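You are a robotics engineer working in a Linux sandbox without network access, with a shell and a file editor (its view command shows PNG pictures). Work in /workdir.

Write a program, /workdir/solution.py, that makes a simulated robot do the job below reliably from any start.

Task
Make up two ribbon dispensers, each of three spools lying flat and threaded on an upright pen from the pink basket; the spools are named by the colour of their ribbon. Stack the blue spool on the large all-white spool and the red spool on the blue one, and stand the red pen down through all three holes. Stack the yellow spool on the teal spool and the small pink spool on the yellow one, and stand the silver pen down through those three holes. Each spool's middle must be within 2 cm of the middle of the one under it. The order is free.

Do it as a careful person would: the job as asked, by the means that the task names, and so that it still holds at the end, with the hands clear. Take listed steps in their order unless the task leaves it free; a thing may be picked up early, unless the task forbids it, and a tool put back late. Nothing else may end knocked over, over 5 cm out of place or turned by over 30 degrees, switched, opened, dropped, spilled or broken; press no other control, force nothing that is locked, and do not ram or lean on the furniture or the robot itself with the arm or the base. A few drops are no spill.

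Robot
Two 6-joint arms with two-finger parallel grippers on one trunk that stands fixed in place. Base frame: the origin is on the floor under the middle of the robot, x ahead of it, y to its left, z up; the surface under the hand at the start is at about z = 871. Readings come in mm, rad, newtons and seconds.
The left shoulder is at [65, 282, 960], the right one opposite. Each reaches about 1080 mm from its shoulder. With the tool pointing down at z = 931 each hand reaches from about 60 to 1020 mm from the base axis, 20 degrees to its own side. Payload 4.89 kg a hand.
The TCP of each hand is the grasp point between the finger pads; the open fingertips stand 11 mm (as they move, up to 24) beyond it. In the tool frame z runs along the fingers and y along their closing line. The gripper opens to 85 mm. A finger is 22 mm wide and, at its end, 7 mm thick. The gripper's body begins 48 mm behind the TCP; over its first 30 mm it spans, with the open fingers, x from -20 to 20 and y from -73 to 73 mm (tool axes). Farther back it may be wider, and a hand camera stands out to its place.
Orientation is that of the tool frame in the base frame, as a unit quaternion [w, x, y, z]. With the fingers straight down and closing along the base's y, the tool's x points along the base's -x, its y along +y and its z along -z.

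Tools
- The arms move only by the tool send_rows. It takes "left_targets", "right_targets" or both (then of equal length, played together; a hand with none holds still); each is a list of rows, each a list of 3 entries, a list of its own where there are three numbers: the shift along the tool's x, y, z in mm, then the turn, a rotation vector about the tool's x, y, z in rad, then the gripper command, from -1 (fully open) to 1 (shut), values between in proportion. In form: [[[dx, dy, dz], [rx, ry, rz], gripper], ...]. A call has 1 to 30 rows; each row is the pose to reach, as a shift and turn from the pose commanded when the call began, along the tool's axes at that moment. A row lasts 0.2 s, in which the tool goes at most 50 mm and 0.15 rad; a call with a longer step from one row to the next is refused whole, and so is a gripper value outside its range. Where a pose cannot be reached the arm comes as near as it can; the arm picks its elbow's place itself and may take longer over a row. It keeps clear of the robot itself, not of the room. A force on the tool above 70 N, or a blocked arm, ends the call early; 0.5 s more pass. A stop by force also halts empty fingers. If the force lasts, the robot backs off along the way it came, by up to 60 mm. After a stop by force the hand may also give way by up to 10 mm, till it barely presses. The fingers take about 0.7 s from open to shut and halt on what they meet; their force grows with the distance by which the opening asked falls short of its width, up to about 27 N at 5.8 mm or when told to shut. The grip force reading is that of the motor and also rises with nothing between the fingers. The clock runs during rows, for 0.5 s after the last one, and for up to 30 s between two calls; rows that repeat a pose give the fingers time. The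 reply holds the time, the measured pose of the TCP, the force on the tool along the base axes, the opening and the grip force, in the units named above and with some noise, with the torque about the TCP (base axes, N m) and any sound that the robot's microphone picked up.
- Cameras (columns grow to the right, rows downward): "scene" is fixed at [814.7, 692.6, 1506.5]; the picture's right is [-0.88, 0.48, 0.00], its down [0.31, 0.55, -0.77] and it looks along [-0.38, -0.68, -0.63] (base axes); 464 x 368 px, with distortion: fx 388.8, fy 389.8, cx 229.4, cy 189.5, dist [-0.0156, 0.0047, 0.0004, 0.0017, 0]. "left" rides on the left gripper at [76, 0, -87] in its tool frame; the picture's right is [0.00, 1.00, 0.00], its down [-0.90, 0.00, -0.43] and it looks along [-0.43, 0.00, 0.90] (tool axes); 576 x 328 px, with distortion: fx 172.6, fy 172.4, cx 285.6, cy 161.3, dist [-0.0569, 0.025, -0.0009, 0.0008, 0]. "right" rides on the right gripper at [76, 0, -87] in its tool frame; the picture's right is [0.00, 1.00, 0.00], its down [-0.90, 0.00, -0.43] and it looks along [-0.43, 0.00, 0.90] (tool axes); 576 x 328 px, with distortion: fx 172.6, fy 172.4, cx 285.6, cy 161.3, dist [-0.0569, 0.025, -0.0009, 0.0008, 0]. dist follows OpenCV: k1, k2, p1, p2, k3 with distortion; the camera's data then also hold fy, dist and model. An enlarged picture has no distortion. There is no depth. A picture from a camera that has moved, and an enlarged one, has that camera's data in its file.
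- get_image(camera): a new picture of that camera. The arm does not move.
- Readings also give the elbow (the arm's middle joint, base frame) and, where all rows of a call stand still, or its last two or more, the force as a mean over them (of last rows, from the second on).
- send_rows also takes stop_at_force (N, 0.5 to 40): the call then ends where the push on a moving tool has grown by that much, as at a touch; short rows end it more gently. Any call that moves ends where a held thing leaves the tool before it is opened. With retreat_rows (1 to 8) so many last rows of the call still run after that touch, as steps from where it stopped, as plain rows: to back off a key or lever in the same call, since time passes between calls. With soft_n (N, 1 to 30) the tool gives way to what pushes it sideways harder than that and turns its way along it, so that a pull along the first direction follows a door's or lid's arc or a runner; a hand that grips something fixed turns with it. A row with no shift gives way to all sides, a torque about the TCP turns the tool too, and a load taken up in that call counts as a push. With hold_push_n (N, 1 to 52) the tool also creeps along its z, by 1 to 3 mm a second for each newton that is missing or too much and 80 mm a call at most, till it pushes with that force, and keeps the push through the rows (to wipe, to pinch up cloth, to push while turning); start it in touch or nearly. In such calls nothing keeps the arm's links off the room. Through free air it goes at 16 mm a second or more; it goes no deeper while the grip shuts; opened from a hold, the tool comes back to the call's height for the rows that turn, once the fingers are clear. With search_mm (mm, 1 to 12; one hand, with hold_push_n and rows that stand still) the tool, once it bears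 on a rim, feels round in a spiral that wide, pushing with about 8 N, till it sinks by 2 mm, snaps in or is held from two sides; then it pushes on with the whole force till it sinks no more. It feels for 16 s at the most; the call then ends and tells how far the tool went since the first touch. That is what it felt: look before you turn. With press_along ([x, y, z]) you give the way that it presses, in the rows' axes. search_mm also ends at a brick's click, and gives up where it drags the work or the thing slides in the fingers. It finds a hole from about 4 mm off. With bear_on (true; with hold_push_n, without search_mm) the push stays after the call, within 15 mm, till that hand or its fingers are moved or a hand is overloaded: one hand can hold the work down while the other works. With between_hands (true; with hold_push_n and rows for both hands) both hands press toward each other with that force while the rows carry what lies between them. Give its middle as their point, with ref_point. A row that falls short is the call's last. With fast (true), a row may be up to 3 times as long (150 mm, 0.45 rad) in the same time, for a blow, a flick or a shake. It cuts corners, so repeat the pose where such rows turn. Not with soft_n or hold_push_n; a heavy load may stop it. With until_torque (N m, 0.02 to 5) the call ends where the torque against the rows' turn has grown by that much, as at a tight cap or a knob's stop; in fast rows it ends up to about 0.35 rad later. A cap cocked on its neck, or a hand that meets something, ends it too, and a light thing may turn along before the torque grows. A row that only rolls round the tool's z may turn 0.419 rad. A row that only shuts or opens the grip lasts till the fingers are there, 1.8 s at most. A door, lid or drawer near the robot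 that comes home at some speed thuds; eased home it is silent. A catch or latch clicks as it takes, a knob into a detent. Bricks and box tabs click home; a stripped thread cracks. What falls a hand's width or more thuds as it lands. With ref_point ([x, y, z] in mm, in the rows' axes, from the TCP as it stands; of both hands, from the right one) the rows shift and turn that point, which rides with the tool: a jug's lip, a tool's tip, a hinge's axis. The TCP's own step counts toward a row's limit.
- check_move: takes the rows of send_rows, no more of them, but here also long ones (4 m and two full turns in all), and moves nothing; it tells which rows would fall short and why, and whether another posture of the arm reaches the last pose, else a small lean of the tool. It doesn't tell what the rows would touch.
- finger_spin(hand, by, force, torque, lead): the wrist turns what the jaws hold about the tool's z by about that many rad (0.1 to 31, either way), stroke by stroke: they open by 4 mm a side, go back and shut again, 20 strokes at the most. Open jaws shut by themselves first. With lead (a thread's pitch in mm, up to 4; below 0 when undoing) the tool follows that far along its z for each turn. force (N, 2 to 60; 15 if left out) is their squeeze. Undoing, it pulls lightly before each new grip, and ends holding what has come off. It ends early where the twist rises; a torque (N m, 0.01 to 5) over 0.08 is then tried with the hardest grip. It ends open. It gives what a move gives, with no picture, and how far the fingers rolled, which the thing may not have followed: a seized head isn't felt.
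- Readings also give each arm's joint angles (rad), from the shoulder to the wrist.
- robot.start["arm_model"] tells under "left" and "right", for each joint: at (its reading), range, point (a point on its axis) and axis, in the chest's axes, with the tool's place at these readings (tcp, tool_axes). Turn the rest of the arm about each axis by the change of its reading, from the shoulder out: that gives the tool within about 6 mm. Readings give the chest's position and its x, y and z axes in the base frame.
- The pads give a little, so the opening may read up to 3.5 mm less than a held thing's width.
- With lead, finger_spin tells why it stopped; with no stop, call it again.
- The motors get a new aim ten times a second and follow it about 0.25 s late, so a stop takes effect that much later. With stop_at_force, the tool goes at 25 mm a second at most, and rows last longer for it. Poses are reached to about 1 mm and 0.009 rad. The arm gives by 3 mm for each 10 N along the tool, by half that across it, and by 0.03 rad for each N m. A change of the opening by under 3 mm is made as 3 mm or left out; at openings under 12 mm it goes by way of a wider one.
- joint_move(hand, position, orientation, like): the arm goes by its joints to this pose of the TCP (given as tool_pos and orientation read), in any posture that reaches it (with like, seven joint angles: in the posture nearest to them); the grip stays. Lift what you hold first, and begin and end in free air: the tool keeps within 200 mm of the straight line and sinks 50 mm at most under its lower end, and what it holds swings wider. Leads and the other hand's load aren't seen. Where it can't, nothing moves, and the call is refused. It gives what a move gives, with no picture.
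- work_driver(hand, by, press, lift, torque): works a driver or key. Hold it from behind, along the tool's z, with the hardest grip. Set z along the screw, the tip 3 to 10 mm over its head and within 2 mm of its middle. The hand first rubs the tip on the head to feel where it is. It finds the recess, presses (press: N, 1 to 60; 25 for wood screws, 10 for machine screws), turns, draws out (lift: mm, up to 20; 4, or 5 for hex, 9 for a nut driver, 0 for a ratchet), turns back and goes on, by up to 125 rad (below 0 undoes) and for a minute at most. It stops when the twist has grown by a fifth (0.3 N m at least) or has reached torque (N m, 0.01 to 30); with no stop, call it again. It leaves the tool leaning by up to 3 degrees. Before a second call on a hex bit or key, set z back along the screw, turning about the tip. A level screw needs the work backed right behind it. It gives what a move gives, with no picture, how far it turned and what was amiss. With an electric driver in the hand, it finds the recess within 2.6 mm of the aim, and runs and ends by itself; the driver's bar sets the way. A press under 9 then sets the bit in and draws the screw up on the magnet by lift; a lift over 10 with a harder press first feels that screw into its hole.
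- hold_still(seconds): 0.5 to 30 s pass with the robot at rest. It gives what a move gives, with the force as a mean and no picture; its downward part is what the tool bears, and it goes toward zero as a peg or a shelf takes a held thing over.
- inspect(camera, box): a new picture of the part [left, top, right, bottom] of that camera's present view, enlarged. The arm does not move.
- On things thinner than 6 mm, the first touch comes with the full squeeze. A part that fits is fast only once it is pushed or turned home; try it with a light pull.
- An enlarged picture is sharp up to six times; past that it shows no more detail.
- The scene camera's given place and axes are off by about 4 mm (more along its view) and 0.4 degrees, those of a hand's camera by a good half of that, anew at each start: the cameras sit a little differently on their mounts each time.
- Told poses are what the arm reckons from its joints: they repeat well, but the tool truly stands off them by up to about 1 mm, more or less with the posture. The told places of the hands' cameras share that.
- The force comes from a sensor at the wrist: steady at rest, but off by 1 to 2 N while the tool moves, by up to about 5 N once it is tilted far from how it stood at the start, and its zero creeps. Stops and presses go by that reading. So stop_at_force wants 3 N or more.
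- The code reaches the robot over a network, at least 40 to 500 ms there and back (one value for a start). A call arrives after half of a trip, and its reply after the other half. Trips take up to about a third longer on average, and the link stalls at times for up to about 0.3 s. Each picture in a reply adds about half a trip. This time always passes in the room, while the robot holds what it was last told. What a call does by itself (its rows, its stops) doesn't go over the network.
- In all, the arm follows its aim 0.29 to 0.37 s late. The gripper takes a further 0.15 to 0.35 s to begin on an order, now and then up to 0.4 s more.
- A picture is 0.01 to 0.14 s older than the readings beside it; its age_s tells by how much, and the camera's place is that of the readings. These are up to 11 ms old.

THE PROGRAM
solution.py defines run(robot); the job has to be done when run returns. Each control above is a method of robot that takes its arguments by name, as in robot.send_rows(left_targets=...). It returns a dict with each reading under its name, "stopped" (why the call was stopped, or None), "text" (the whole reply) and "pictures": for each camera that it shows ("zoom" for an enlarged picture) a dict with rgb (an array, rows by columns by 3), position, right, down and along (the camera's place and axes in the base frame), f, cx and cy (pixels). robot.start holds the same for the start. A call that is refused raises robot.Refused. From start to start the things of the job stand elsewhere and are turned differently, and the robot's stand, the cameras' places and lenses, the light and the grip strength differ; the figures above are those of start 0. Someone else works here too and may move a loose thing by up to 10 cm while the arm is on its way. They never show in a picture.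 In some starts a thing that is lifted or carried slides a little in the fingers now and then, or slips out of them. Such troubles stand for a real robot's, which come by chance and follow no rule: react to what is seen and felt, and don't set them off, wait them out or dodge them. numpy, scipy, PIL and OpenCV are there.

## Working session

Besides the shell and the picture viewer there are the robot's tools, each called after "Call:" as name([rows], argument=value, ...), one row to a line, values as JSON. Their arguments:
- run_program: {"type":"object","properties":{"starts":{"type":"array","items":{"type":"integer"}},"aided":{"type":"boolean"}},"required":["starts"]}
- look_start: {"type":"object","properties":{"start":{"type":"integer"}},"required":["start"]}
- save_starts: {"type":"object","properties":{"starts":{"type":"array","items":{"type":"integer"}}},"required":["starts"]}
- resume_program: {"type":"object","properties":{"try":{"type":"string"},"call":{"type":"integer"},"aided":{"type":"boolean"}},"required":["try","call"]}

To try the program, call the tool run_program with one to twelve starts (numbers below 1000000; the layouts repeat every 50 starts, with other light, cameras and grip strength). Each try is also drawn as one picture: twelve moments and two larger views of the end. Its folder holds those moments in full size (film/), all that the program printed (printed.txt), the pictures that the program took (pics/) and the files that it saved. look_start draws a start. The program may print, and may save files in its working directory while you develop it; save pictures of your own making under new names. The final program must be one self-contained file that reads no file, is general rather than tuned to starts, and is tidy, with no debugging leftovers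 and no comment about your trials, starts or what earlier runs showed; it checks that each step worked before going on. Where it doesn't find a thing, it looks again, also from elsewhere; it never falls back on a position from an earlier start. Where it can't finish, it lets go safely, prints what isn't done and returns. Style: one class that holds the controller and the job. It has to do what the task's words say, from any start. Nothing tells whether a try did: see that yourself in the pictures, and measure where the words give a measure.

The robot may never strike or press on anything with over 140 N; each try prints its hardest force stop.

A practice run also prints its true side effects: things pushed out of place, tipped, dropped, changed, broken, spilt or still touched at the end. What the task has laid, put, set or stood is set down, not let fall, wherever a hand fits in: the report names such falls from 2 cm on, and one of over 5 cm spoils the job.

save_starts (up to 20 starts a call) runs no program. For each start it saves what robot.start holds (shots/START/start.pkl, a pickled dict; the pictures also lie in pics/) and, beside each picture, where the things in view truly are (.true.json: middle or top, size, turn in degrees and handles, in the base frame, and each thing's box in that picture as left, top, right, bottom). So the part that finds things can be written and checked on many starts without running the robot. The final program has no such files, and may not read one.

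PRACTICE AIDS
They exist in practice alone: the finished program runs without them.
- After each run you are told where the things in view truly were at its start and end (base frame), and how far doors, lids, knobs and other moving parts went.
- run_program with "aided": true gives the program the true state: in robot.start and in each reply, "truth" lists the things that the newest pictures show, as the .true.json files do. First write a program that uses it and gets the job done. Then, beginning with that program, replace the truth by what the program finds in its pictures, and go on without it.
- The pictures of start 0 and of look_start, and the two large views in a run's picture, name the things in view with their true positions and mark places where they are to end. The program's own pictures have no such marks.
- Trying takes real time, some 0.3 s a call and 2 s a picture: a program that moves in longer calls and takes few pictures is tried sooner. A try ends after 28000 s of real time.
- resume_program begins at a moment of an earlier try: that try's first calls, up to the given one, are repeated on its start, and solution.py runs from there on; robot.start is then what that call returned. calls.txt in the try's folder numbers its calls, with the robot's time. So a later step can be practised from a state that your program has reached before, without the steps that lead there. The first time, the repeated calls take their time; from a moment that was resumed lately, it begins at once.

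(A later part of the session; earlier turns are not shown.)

```bash
cd /workdir; cat dev/clear.py; cat dev/kin.py; cat tmp/mont.py; cat runs/007_start0/printed.txt | head -120
```

```text
import sys; sys.path.insert(0,'/workdir/dev')
from kin import *
def ext(w): return 11+np.sqrt(57.15**2-(w/2-5.7)**2)-43.7
def boxpts(x0,x1,y0,y1,z0,z1,st=5):
    g=lambda a,b: np.linspace(a,b,max(2,int(abs(b-a)/st)+1))
    return np.stack(np.meshgrid(g(x0,x1),g(y0,y1),g(z0,z1)),-1).reshape(-1,3)
def gripper(w):
    e=ext(w);h=w/2;parts={'pad':[],'hand':[]}
    for s in(1,-1):
        parts['pad'].append(boxpts(-11,11,s*h,s*(h+7),e,e-38,3)); parts['pad'].append(boxpts(-9,9,s*(h+7),s*(h+14),e-6,e-38,3))
        a=np.array([h+33,e-43]);b=np.array([63+w*.11,-62-w*.33])
        for t in np.linspace(0,1,10):
            y,z=a+(b-a)*t; parts['hand'].append(boxpts(-19,19,0,s*y,z,z-2,8))
    parts['hand']+= [boxpts(-53,-30,-17,17,-84,-120,8),boxpts(65,100,-13,13,-84,-116,8),boxpts(-20,20,-45,45,-60,-102,8)]
    an=np.linspace(0,6.28,24)
    parts['hand'].append(np.array([[39*np.cos(a),39*np.sin(a),-z] for a in an for z in range(102,300,12)]))
    return {k:np.vstack(v) for k,v in parts.items()}
def sdbox(P,c,h):
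    q=np.abs(P-c)-h; return np.linalg.norm(np.maximum(q,0),axis=1)+np.minimum(q.max(1),0)
def sdcyl(P,c,r,z1,z0=871):
    q=np.stack([np.linalg.norm(P[:,:2]-c,axis=1)-r,np.abs(P[:,2]-(z0+z1)/2)-(z1-z0)/2],1); return np.linalg.norm(np.maximum(q,0),axis=1)+np.minimum(q.max(1),0)
prof=np.array([[84,871],[86,940],[87,980],[84,990],[80,1000],[77,1010],[72,1017],[63,1024],[61,1030],[61,1042],[66,1042.1],[66,1058]])
pp=np.vstack([np.linspace(prof[i],prof[i+1],12) for i in range(len(prof)-1)]+[np.linspace([66,1058],[0,1058],30)])
def sdjar(P):
    r=np.linalg.norm(P[:,:2]-[788,-285],axis=1); d=np.hypot(r[:,None]-pp[:,0],P[:,2:3]-pp[:,1]).min(1)
    return np.where((r<np.interp(P[:,2],prof[:,1],prof[:,0]))&(P[:,2]<1058),-d,d)
def sdbag(P):
    c=np.array([600,-513,1160]);h=np.array([75,138,51.]);k=(np.abs((P-c)/h)**2.6).sum(1)**(1/2.6)
    return (k-1)/k*np.linalg.norm(P-c,axis=1)*.85
def sdpile(P):
    return np.min([sdbox(P,np.array([(455+x1)/2,(y-620)/2,(z0+z1)/2]),np.array([(x1-455)/2,(y+620)/2,(z1-z0)/2])) for z0,z1,y,x1 in ((871,965,-372,735),(965,1010,-399,735),(1010,1036,-412,715),(1036,1055,-403,733),(1055,1095,-425,722),(1095,1113,-412,720))],0)
OBS={'jar':sdjar,'bag':sdbag,'pile':sdpile,'glue':lambda P:sdcyl(P,[572,-280],15,975),
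 'basket':lambda P:sdbox(P,np.array([645,-290,900]),np.array([38,53,29])),'tin':lambda P:sdcyl(P,[680,-80],60,937),'bottle':lambda P:sdcyl(P,[790,-160],65,940)}
def clearance(p,R,w,off,q0=None):
    q,e=ik('right',p+off,R,q0); J=fk('right',q)[2]-off
    G=gripper(w); out={}
    ax4=(J[4]-J[3]);ax4/=np.linalg.norm(ax4); ax5=(J[5]-J[4]);ax5/=np.linalg.norm(ax5)
    arm=np.vstack([np.linspace(J[2],J[3],20),np.linspace(J[3]-ax4*25,J[4],8),np.linspace(J[4]-ax5*25,J[5],8)])
    for k,f in OBS.items():
        out['pad-'+k]=f(G['pad']@R.T+p).min(); out['hand-'+k]=f(G['hand']@R.T+p).min(); out['arm-'+k]=f(arm).min()-45
    return out,q,e
def frame(d,gam,phi,flip=False):
    # tool z makes the angle gam with the pen's downward axis; phi is the azimuth of approach
    h=np.array([np.cos(np.radians(phi)),np.sin(np.radians(phi)),0]); 
    ax=np.cross([0,0,1],d); Q=Rot.from_rotvec(ax/np.linalg.norm(ax)*np.arccos(d[2])).as_matrix()
    R=Q@down(phi,gam)
    return R@rz(180) if flip else R
def dirv(t,a): t,a=np.radians([t,a]); return np.array([np.sin(t)*np.cos(a),np.sin(t)*np.sin(a),np.cos(t)])
PENS={'red':(np.array([682,-282,947.]),dirv(20,3),150),'silver':(np.array([681,-346,952.]),dirv(28,-53.7),170)}
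if __name__=='__main__':
  for name,depth,s,gams,phis in (('silver',16,22,(40,55,65,75,85),(-20,-30,-40,-50,-60)),('red',5,20,(15,20,25,35,55,65,75,85,95),(3,-5,-12,-20))):
    c,d,L=PENS[name]
    for gam in gams:
      for phi in phis:
        R=frame(d,gam,phi); g=np.radians(gam); w=18
        n=R[:,2]-d*(R[:,2]@d); n/=np.linalg.norm(n)
        top=c+d*L/2
        if name=='red':
            corner=top-d*s+n*depth; p=corner-R@[-11 if gam<90 else 11,0,ext(9)]
        else: p=top-d*s-R[:,2]*(ext(9)-depth)
        res=[clearance(p,R,w,np.array(o)) for o in ([0,-50,0],[100,50,0],[0,50,0])]
        m={k:min(r[0][k] for r in res) for k in res[0][0]}
        print(name,gam,phi,[(k,round(v)) for k,v in sorted(m.items(),key=lambda x:x[1])[:4]])
import pickle,numpy as np
from scipy.spatial.transform import Rotation as Rot
from scipy.optimize import least_squares
np.set_printoptions(precision=2,suppress=True,linewidth=200)
D=pickle.load(open('/workdir/shots/0/start.pkl','rb'))
def fk(h,q):
    m=D['arm_model'][h]; R=np.eye(3); t=np.array([0,0,960.]); pts=[]
    for i in range(7):
        if i==2: continue
        a=np.array(m['axis'][i]);a=a/np.linalg.norm(a); p=np.array(m['point'][i]); pts.append(R@p+t)
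        Q=Rot.from_rotvec(a*(q[i]-m['at'][i])).as_matrix()
        t=R@(p-Q@p)+t; R=R@Q
    return R@np.array(m['tcp'])+t, R@np.array(m['tool_axes']).T, np.array(pts)
def ik(h,p,R,q0=None):
    q0=np.array(D['arm_model'][h]['at'] if q0 is None else q0)
    def f(q):
        a,b,_=fk(h,q); return np.r_[a-p,300*Rot.from_matrix(R.T@b).as_rotvec(),q[2]]
    s=least_squares(f,q0); return s.x,np.linalg.norm(s.fun)
def rz(a): return Rot.from_euler('z',a,degrees=True).as_matrix()
def ry(a): return Rot.from_euler('y',a,degrees=True).as_matrix()
def down(yaw=0,tilt=0): return rz(yaw)@ry(-tilt)@np.diag([-1,1,-1.])
if __name__=='__main__':
    for off in ([0,-50,0],[0,50,0],[100,-50,0],[100,50,0]):
        for p,R in (([700,-280,1020],down(5,45)),([700,-368,1025],down(-54,35)),([700,-368,1025],down(-54,45))):
            q,e=ik('right',np.add(p,off),R); print(off,q,round(e,1),(fk('right',q)[2][2:]-off).round().tolist())
    for p in ([915,196,1130],[915,196,1020],[870,210,1130],[950,260,1130],[760,80,1020],[630,240,1000],[630,140,1100]):
        for tilt in (45,55,65,75):
            print(p,tilt,[(yaw,round(float(ik('right',np.array(p),down(yaw,tilt))[0][3]),2),int(ik('right',np.array(p),down(yaw,tilt))[1])) for yaw in (0,20,40,60,80)])
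import sys
from PIL import Image, ImageDraw
def mont(files,out,cols=3,scale=1):
    ims=[Image.open(f).convert('RGB') for f in files]
    ims=[m.resize((int(m.width*scale),int(m.height*scale)),Image.LANCZOS) for m in ims]
    w=max(m.width for m in ims);h=max(m.height for m in ims)
    M=Image.new('RGB',(w*cols,h*((len(ims)+cols-1)//cols)))
    for i,m in enumerate(ims):
        M.paste(m,(i%cols*w,i//cols*h)); ImageDraw.Draw(M).text((i%cols*w+2,i//cols*h+2),'/'.join(files[i].split('/')[-3:]),fill=(255,0,255))
    M.save(out)
if __name__=='__main__':
    mont(sys.argv[4:],sys.argv[1],int(sys.argv[2]),float(sys.argv[3]))
1.8 left [ 620.2  220.4 1129.6] e [ 0.2  0.4 -0.4] [0. 0. 2.] F [0.5, 0.1, 0.6] w 85.2 0.0  
yaw (24.5, -50)
6.1 left [659.2 320.2 936.3] e [0.2 0.2 0.3] [ 3. -4. -1.] F [0.4, 0.0, -0.2] w 78.5 0.1  
7.7 left [659.1 319.9 910.1] e [ 0.1  -0.1   0.05] [ 3. -4. -1.] F [0.2, 0.0, -0.2] w 78.5 0.1  
9.2 left [658.9 320.2 892.6] e [-0.1   0.2   0.26] [ 3. -4. -1.] F [0.8, 0.3, -0.1] w 78.5 0.1  
11.4 left grip 0 -> 61.2 27.2 F [0.7, 0.3, 0.4] 
13.3 left [659.  320.  954.5] e [0.   0.   0.16] [ 3. -4. -1.] F [0.2, 0.2, -0.5] w 61.2 26.6  
15.9 left [756.9 180.  954. ] e [-0.1   0.   -0.34] [ 3. -4. -1.] F [0.5, -1.0, -0.4] w 61.2 26.8  
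   CHANGED yellow [659. 320. 881.] -> [757. 180. 942.] tilt 0
rel [  0.     0.   -11.34] [  0.     0.   -12.34]
17.7 left [757.1 180.2 945.1] e [0.1  0.2  0.26] [ 3. -4. -1.] F [0.5, 0.1, 0.3] w 61.2 26.7  
19.1 left [757.  180.4 938.5] e [0.   0.4  5.66] [ 3. -4. -1.] F [-0.3, -0.6, 1.0] w 61.2 26.6 stopped in row 1 (left hand): the force on the tool changed by as much as was asked; the commanded pose now lies on the row's line, as far along as th 
20.6 left grip 78 -> 78.0 0.2 F [0.5, -0.4, 0.3] 
22.6 left [757.  180.3 988.6] e [ 0.  -0.1  0.1] [0. 0. 0.] F [1.0, 0.5, 0.3] w 78.0 0.2  
   CHANGED yellow [757. 180. 942.] -> [757. 180. 926.] tilt 1
placed yellow [ 0.  0. 32.]
yaw (24.5, 50)
27.2 left [759.7 289.5 935.7] e [-0.3 -0.5 -0.3] [-4.  5. -2.] F [0.2, -0.1, 0.2] w 85.2 0.0  
28.8 left [756.2 293.2 917.9] e [-0.05  0.06 -0.24] [-5.  6.  5.] F [0.2, 0.0, 0.5] w 85.2 0.1  
32.4 left [762.8 287.3 884.9] e [ 0.04 -0.39 -0.34] [2. 1. 1.] F [0.7, 0.1, -0.2] w 85.2 0.2  
34.4 left grip 0 -> 80.8 26.8 F [1.0, -0.1, 2.9] 
   CHANGED blue [760. 290. 881.] -> [763. 287. 881.] tilt 0
36.6 left [762.6 287.6 961.6] e [-0.16 -0.09 -0.64] [-3.  5.  1.] F [0.5, 1.0, -0.1] w 80.8 26.8  
38.9 left [652.7 199.5 962.2] e [-0.06 -0.19 -0.04] [-3.  5.  1.] F [0.1, 0.1, 0.4] w 80.8 27.5  
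   CHANGED blue [763. 287. 881.] -> [653. 199. 958.] tilt 0
rel [ 0.24 -0.69 -4.24] [ 0.24 -0.69 -4.24]
41.0 left [653.  199.5 941.2] e [ 0.24 -0.19 -0.04] [-3.  5.  1.] F [0.4, 0.3, 0.7] w 80.8 26.5  
42.3 left [652.8 199.7 935.3] e [0.04 0.01 6.06] [0. 4. 1.] F [0.5, 0.2, 0.8] w 80.8 26.9 stopped in row 1 (left hand): the force on the tool changed by as much as was asked; the commanded pose now lies on the row's line, as far along as th 
43.4 left grip 85 -> 85.2 0.0 F [0.6, 0.1, -0.2] 
45.4 left [652.8 199.8 985.2] e [ 0.   0.1 -0.1] [0. 0. 0.] F [0.3, -0.2, 0.1] w 85.2 0.2  
   CHANGED blue [653. 199. 958.] -> [653. 199. 931.] tilt 0
placed blue [ 0.  0. 35.]
yaw (25.0, 0)
48.9 left [502.2 127.1 940.1] e [0.2 0.1 0.1] [-6. -4. -2.] F [0.1, -0.1, 0.6] w 64.5 0.0  
50.5 left [502.2 126.9 918.2] e [ 0.2  -0.1  -0.14] [-6. -4. -2.] F [0.5, 0.5, 1.5] w 64.5 0.1  
52.2 left [502.1 126.7 895.4] e [ 0.1  -0.3   0.16] [-6. -4. -2.] F [0.3, 0.3, 0.6] w 64.5 0.1  
54.3 left grip 0 -> 48.0 26.5 F [0.3, -0.1, 0.7] 
56.5 left [501.8 126.9 977.4] e [-0.2  -0.1   0.16] [-6. -4. -2.] F [0.7, 0.3, 0.0] w 48.0 26.6  
59.9 left [756.8 181.3 977.6] e [-0.2   0.3   0.36] [-6. -4. -2.] F [0.6, 0.0, 0.5] w 48.0 26.7  
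   CHANGED pink [502. 126. 883.] -> [757. 181. 965.] tilt 0
rel [  0.    -1.   -12.24] [  0.     0.   -12.24]
61.7 left [757.2 180.2 966.5] e [0.2  0.2  0.26] [-6. -4. -2.] F [-0.2, -0.2, -0.1] w 48.0 26.6  
63.0 left [757.6 180.2 961. ] e [0.6  0.2  6.76] [-4. -6. -2.] F [0.3, -0.7, 1.3] w 48.0 26.2 stopped in row 1 (left hand): the force on the tool changed by as much as was asked; the commanded pose now lies on the row's line, as far along as th 
64.4 left grip 64 -> 64.0 0.0 F [0.8, -0.7, 0.1] 
66.3 left [ 757.5  180.  1010.9] e [-0.1 -0.2 -0.1] [ 0.  2. -0.] F [0.2, -0.3, 0.2] w 64.0 0.0  
   CHANGED pink [757. 181. 965.] -> [757. 179. 948.] tilt 1
placed pink [ 0. -1. 22.]
yaw (25.0, 0)
70.0 left [509.9 304.7 931. ] e [-1.1 -0.3  1. ] [-2.  2. -4.] F [0.1, 0.3, 0.2] w 84.8 0.2  
71.5 left [509.8 309.8 913.4] e [-1.2  -0.09  1.26] [2. 6. 4.] F [0.2, 0.0, -0.3] w 84.8 0.1  
75.1 left [509.9 301.  886.8] e [-1.1  -0.4   1.56] [-2.  2.  4.] F [0.4, -0.2, 0.1] w 84.8 0.1  
77.1 left grip 0 -> 82.5 26.7 F [-0.2, -0.1, 2.6] 
   CHANGED red [511. 305. 878.] -> [511. 301. 878.] tilt 0
79.5 left [509.9 300.8 987.9] e [-1.1  -0.6   1.66] [2. 8. 4.] F [0.3, 0.0, -0.5] w 82.5 26.7  
82.1 left [653.3 198.8 986.8] e [ 0.3  -0.6   0.56] [2. 6. 4.] F [-0.1, 0.2, 0.4] w 82.5 26.4  
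   CHANGED red [511. 301. 878.] -> [653. 198. 978.] tilt 0
rel [ 0.   -0.4  -7.24] [ 0.   -1.4  -8.24]
84.0 left [652.5 200.2 962.7] e [-0.5  -0.2   0.46] [2. 6. 4.] F [0.0, 0.3, -0.1] w 82.5 26.7  
85.3 left [652.9 199.9 957.2] e [-0.1  -0.5   6.96] [0. 6. 4.] F [-0.3, 1.1, 1.1] w 82.5 26.9 stopped in row 1 (left hand): the force on the tool changed by as much as was asked; the commanded pose now lies on the row's line, as far along as th 
86.9 left grip 85 -> 85.2 0.0 F [-0.4, 0.5, 0.1] 
88.9 left [ 652.4  200.1 1007. ] e [-0.5  0.2 -0.2] [ 2.  0. -0.] F [0.4, 0.6, -0.2] w 85.2 0.1  
   CHANGED red [653. 198. 978.] -> [653. 200. 948.] tilt 0
placed red [ 0.  1. 17.]
92.0 left [ 559.5  329.7 1150.3] e [-0.5 -0.3  0.3] [ 4. -2. -4.] F [0.6, -0.2, 0.1] w 85.2 0.1  
96.0 right [ 700.6 -351.1 1070.7] e [ 0.42 -0.11 -0.24] [-1. -3. -1.] F [0.1, 0.9, -0.4] w 21.5 0.0  
98.5 right [ 700.5 -364.4 1033.8] e [0.32 0.27 0.45] [-1. -3. -1.] F [0.5, 1.3, -0.4] w 21.5 0.1  
100.4 right grip 14 -> 13.5 0.0 F [0.4, 1.0, -0.4] 
102.8 right [ 659.  -364.  1033.6] e [0.45 0.67 0.25] [-1. -3. -1.] F [0.4, 1.3, -0.6] w 13.5 0.0  
   CHANGED silver pen [ 681. -346.  952.] -> [ 660. -347.  955.] tilt 23
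104.3 right grip 0 -> 7.5 26.7 F [0.5, 1.3, -0.3] 
108.5 right [ 658.7 -268.8 1029.7] e [0.15 0.27 0.2 ] [ 4. -1.  2.] F [1.3, 2.3, -1.0] w 7.5 26.4  
109.9 right grip 25 -> 24.5 0.0 F [1.5, 2.5, -1.0] 
111.5 right [ 658.1 -225.5 1054.8] e [-0.45  0.19  0.45] [ 5. -2.  3.] F [1.1, 2.6, -0.8] w 24.5 0.0  
   CHANGED silver pen [ 660. -347.  955.] -> [ 659. -304.  957.] tilt 19
115.1 right [ 479.9 -280.2 1200.6] e [-0.1 -0.2  0.6] [ 4. -3.  2.] F [0.3, 0.6, -0.3] w 24.5 0.1  
pen [ 659. -304.  957.] [-0.07  0.33  0.94]
120.2 left [ 622.5 -238.4 1042.2] e [-1.71  0.22 -0.67] [ 2.  1. -6.] F [-0.1, -0.2, -2.8] w 35.2 0.0  
123.2 left [ 647.4 -275.3 1018.9] e [-1.6   0.18 -1.01] [ 2.  1. -6.] F [-0.6, -0.1, -2.1] w 35.2 0.1  
124.8 left grip 0 -> 8.5 27.1 F [-1.0, 0.0, -1.6] 
128.6 left [ 655.9 -317.2 1131.6] e [-1.77 -0.56 -1.03] [-2. -1. -4.] F [-0.7, -0.6, -2.0] w 8.5 27.1  
   CHANGED silver pen [ 657. -305.  957.] -> [ 662. -326. 1063.] tilt 0
rel [42.19 -2.69 56.27]
134.3 left [ 747.8  184.5 1126.3] e [-0.67 -0.3  -0.33] [-2. -1. -3.] F [0.5, 0.6, -0.2] w 8.5 26.8  
   CHANGED silver pen [ 662. -326. 1063.] -> [ 758.  181. 1058.] tilt 0
rel [41.28 -0.48 55.77]
136.1 left [ 746.9  182.7 1126.9] e [-0.57 -0.1   0.27] [-2. -1. -3.] F [0.5, 0.9, -0.4] w 8.5 27.0  
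141.3 left [ 746.9  183.  1024.2] e [-0.57  0.2   2.57] [-2. -1. -3.] F [0.9, 1.6, 0.6] w 8.5 27.1 stopped in row 3 (left hand): the force on the tool changed by as much as was asked; the commanded pose now lies on the row's line, as far along as th 
   CHANGED silver pen [ 758.  181. 1058.] -> [757. 179. 956.] tilt 0
142.9 left grip 35 -> 35.2 0.0 F [1.0, 1.7, 0.2] 
145.1 left [ 707.   196.4 1066. ] e [ 0.19 -0.68 -0.56] [0. 0. 0.] F [1.7, 0.5, -0.5] w 35.2 0.1  
146.7 left [ 706.4  196.3 1137.1] e [-0.41 -0.78  0.54] [0. 0. 0.] F [0.7, 1.2, -0.7] w 35.2 0.0  
pen end [757. 179. 956.] [757. 179. 948.]
149.5 right [ 694.2 -275.1 1064.8] e [0.72 0.67 0.88] [ 6. -2. -1.] F [-0.1, 0.1, -0.3] w 21.5 0.1  
152.4 right [ 695.1 -276.9 1027.8] e [0.33 1.67 3.76] [ 6. -2. -1.] F [-0.1, 0.1, 0.2] w 21.5 0.1 stopped in row 2 (right hand): the force on the tool changed by as much as was asked; the commanded pose now lies on the row's line, as far along as t 
154.4 right grip 0 -> 8.8 26.7 F [0.0, 0.3, 0.2] 
157.4 right [ 649.1 -250.7 1025.3] e [ 0.57 -0.66  0.2 ] [-3.  0.  6.] F [0.5, 0.9, -1.2] w 8.8 27.0  
158.7 right grip 25 -> 25.2 0.0 F [0.4, 1.1, -1.0] 
160.3 right [ 630.2 -236.1 1068.9] e [ 0.4  -0.89 -0.12] [-3.  0.  6.] F [0.4, 1.1, -1.0] w 25.2 0.0  
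   CHANGED red pen [ 683. -281.  947.] -> [ 662. -270.  945.] tilt 24
162.9 right [ 479.6 -280.5 1199.6] e [-0.4 -0.5 -0.4] [-0. -2.  0.] F [0.4, 0.6, -0.7] w 25.2 0.2  
pen [ 662. -270.  945.] [-0.04  0.42  0.91]
167.1 left [ 630.  -200.8 1014.8] e [-0.29 -0.75 -0.68] [ 3.  1. -5.] F [-0.8, -0.2, -2.7] w 35.2 0.0  
170.2 left [ 653.8 -239.9  994.5] e [-0.43 -0.6  -1.32] [ 3.  1. -5.] F [0.2, 0.0, -2.5] w 35.2 0.1  
171.8 left grip 0 -> 8.8 26.3 F [0.2, -0.4, -2.6] 
175.8 left [ 658.3 -284.3 1111.2] e [-0.37 -0.66 -0.57] [-0. -3. -5.] F [0.1, -0.9, -2.1] w 8.8 26.6  
   CHANGED red pen [ 662. -270.  945.] -> [ 665. -292. 1053.] tilt 0
rel [34.15 -0.52 48.96]
181.4 left [ 642.8  203.1 1100.4] e [-0.56 -1.03 -0.37] [0. 5. 0.] F [0.2, 1.2, -1.0] w 8.8 26.9  
   CHANGED red pen [ 665. -292. 1053.] -> [ 652.  199. 1043.] tilt 0
rel [33.86 -1.8  47.84]
183.2 left [ 644.   204.7 1100.4] e [-0.36 -0.43 -0.37] [0. 5. 0.] F [0.6, 1.3, -0.9] w 8.8 27.0  
188.2 left [ 643.5  204.6 1003.1] e [-0.86 -0.53  2.33] [-0. -1. -2.] F [0.8, 0.7, 0.2] w 8.8 27.3 stopped in row 3 (left hand): the force on the tool changed by as much as was asked; the commanded pose now lies on the row's line, as far along as th 
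   CHANGED red pen [ 652.  199. 1043.] -> [653. 201. 946.] tilt 0
190.1 left grip 35 -> 35.5 0.0 F [0.2, 0.3, -0.4] 
192.3 left [ 604.2  219.2 1045.1] e [ 0.49 -0.24 -0.39] [0. 0. 0.] F [1.0, 0.8, -0.6] w 35.5 0.2  
193.8 left [ 604.   219.2 1115.7] e [ 0.29 -0.24  0.21] [0. 0. 0.] F [0.3, 1.2, -0.6] w 35.5 0.1  
pen end [653. 201. 946.] [653. 200. 948.]
```

View /workdir/start0/pics/000_scene.png

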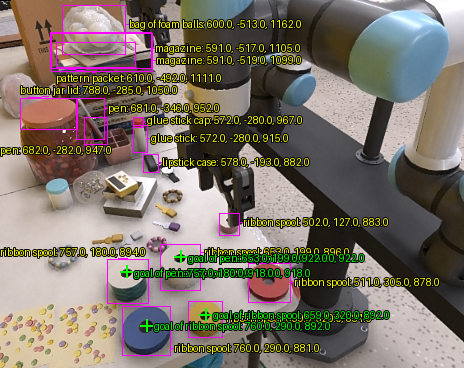

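```bash
cd /workdir; ls runs/007_start0 runs/007_start0/film runs/007_start0/pics shots/0 shots/0/pics; cat shots/0/pics/000_right.true.json | head -c 5000
```

```text
runs/007_start0:
calls.txt
film
film.png
out.pkl
pics
printed.txt
solution.py

runs/007_start0/film:
00_0s.png
01_18s.png
02_32s.png
03_50s.png
04_62s.png
05_82s.png
06_96s.png
07_115s.png
08_134s.png
09_159s.png
10_181s.png
11_195s.png

runs/007_start0/pics:
000_left.json
000_left.png
000_right.json
000_right.png
000_scene.json
000_scene.png
002_left.json
002_left.png
003_right.json
003_right.png
006_left.json
006_left.png
011_left.json
011_left.png
014_left.json
014_left.png
020_left.json
020_left.png
023_left.json
023_left.png
028_left.json
028_left.png
032_left.json
032_left.png
038_left.json
038_left.png
040_left.json
040_left.png
045_left.json
045_left.png
049_left.json
049_left.png
055_left.json
055_left.png
058_left.json
058_left.png
063_left.json
063_left.png
067_left.json
067_left.png
073_left.json
073_left.png
077_right.json
077_right.png
079_zoom.json
079_zoom.png
080_zoom.json
080_zoom.png
084_zoom.json
084_zoom.png
090_right.json
090_right.png
093_right.json
093_right.png
094_zoom.json
094_zoom.png
096_zoom.json
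096_zoom.png
100_zoom.json
100_zoom.png
102_zoom.json
102_zoom.png
105_zoom.json
105_zoom.png
106_zoom.json
106_zoom.png
109_zoom.json
109_zoom.png
114_left.json
114_left.png
117_right.json
117_right.png
119_zoom.json
119_zoom.png
120_zoom.json
120_zoom.png
126_right.json
126_right.png
128_right.json
128_right.png
129_zoom.json
129_zoom.png
132_zoom.json
132_zoom.png
135_zoom.json
135_zoom.png
137_zoom.json
137_zoom.png
140_zoom.json
140_zoom.png
141_zoom.json
141_zoom.png
144_zoom.json
144_zoom.png
149_left.json
149_left.png
150_scene.json
150_scene.png
151_left.json
151_left.png

shots/0:
pics
start.pkl

shots/0/pics:
000_left.json
000_left.png
000_left.true.json
000_right.json
000_right.png
000_right.true.json
000_scene.json
000_scene.png
000_scene.true.json
{"time_s": 0.0, "things": [{"name": "ribbon spool", "centre": [760.0, 290.0, 881.0], "size": [84.0, 80.0, 20.0], "yaw": -90.0, "tilt": 0, "foot_top_z": [871.0, 891.0], "box": [447, 190, 485, 218]}, {"name": "ribbon spool", "centre": [653.0, 199.0, 896.0], "size": [76.0, 72.0, 50.0], "yaw": -153.0, "tilt": 0, "foot_top_z": [871.0, 921.0], "box": [430, 158, 481, 193]}, {"name": "ribbon spool", "centre": [511.0, 305.0, 878.0], "size": [84.0, 80.0, 14.0], "yaw": -136.0, "tilt": 0, "foot_top_z": [871.0, 885.0], "box": [497, 93, 561, 135]}, {"name": "ribbon spool", "centre": [659.0, 320.0, 881.0], "size": [62.0, 59.0, 20.0], "yaw": 121.0, "tilt": 0, "foot_top_z": [871.0, 891.0], "box": [479, 162, 514, 186]}, {"name": "ribbon spool", "centre": [757.0, 180.0, 894.0], "size": [72.0, 68.0, 45.0], "yaw": 88.0, "tilt": 1, "foot_top_z": [871.0, 917.0], "box": [412, 191, 451, 222]}, {"name": "ribbon spool", "centre": [502.0, 127.0, 883.0], "size": [48.0, 46.0, 24.0], "yaw": 163.0, "tilt": 0, "foot_top_z": [871.0, 895.0], "box":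 [430, 101, 462, 125]}, {"name": "pen", "centre": [681.0, -346.0, 952.0], "size": [9.0, 8.0, 170.0], "yaw": -98.0, "tilt": 28, "foot_top_z": [874.0, 1030.0], "box": [229, 179, 249, 206]}, {"name": "pen", "centre": [682.0, -282.0, 947.0], "size": [9.0, 8.0, 150.0], "yaw": -91.0, "tilt": 20, "foot_top_z": [875.0, 1018.0], "box": [257, 179, 264, 231]}, {"name": "glue stick cap", "centre": [572.0, -280.0, 967.0], "size": [29.0, 29.0, 16.0], "yaw": -90.0, "tilt": 0, "foot_top_z": [959.0, 975.0], "box": [250, 149, 266, 166]}, {"name": "glue stick", "centre": [572.0, -280.0, 915.0], "size": [27.0, 27.0, 88.0], "yaw": -90.0, "tilt": 0, "foot_top_z": [871.0, 959.0], "box": [254, 136, 269, 155]}, {"name": "pattern packet", "centre": [610.0, -492.0, 1111.0], "size": [200.0, 150.0, 5.0], "yaw": -76.0, "tilt": 0, "foot_top_z": [1108.0, 1113.0], "box": [-43, 161, 164, 260]}, {"name": "bag of foam balls", "centre": [600.0, -513.0, 1162.0], "size": [276.0, 150.0, 98.0], "yaw": -90.0, "tilt": 0, "foot_top_z": [1113.0, 1211.0], "box": [-138, 187, 121, 401]}, {"name": "lipstick case", "centre": [578.0, -193.0, 882.0], "size": [70.0, 28.0, 22.0], "yaw": -96.0, "tilt": 0, "foot_top_z": [871.0, 893.0], "box": [286, 138, 316, 152]}, {"name": "button jar lid", "centre": [788.0, -285.0, 1050.0], "size": [132.0, 132.0, 16.0], "yaw": -90.0, "tilt": 0, "foot_top_z": [1042.0, 1058.0], "box": [223, 246, 290, 287]}, {"name": "magazine", "centre": [591.0, -517.0, 1105.0], "size": [190.0, 250.0, 6.0], "yaw": -88.0, "tilt": 0, "foot_top_z": [1102.0, 1108.0], "box": [-85, 101, 103, 199]}, {"name": "magazine", "centre": [591.0, -519.0, 1099.0], "size": [205.0, 260.0, 7.0], "yaw": -94.0, "tilt": 0, "foot_top_z": [1095.0, 1102.0], "box": [-86, 95, 137, 207]}]}
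```

```bash
cd /workdir; python3 tmp/mont.py tmp/a.png 3 1 runs/007_start0/pics/{003_right,077_right,079_zoom,080_zoom,084_zoom,093_right,096_zoom,100_zoom,102_zoom}.png; python3 tmp/mont.py tmp/b.png 3 1 runs/005_start0/pics/*zoom.png; ls runs/005_start0/pics runs/006_start0/pics
```

```text
runs/005_start0/pics:
000_left.json
000_left.png
000_right.json
000_right.png
000_scene.json
000_scene.png
004_zoom.json
004_zoom.png
006_zoom.json
006_zoom.png
009_zoom.json
009_zoom.png
014_zoom.json
014_zoom.png
017_zoom.json
017_zoom.png
019_zoom.json
019_zoom.png
021_zoom.json
021_zoom.png
024_zoom.json
024_zoom.png
026_zoom.json
026_zoom.png
028_zoom.json
028_zoom.png
031_zoom.json
031_zoom.png

runs/006_start0/pics:
000_left.json
000_left.png
000_right.json
000_right.png
000_scene.json
000_scene.png
005_zoom.json
005_zoom.png
007_zoom.json
007_zoom.png
009_zoom.json
009_zoom.png
013_zoom.json
013_zoom.png
```

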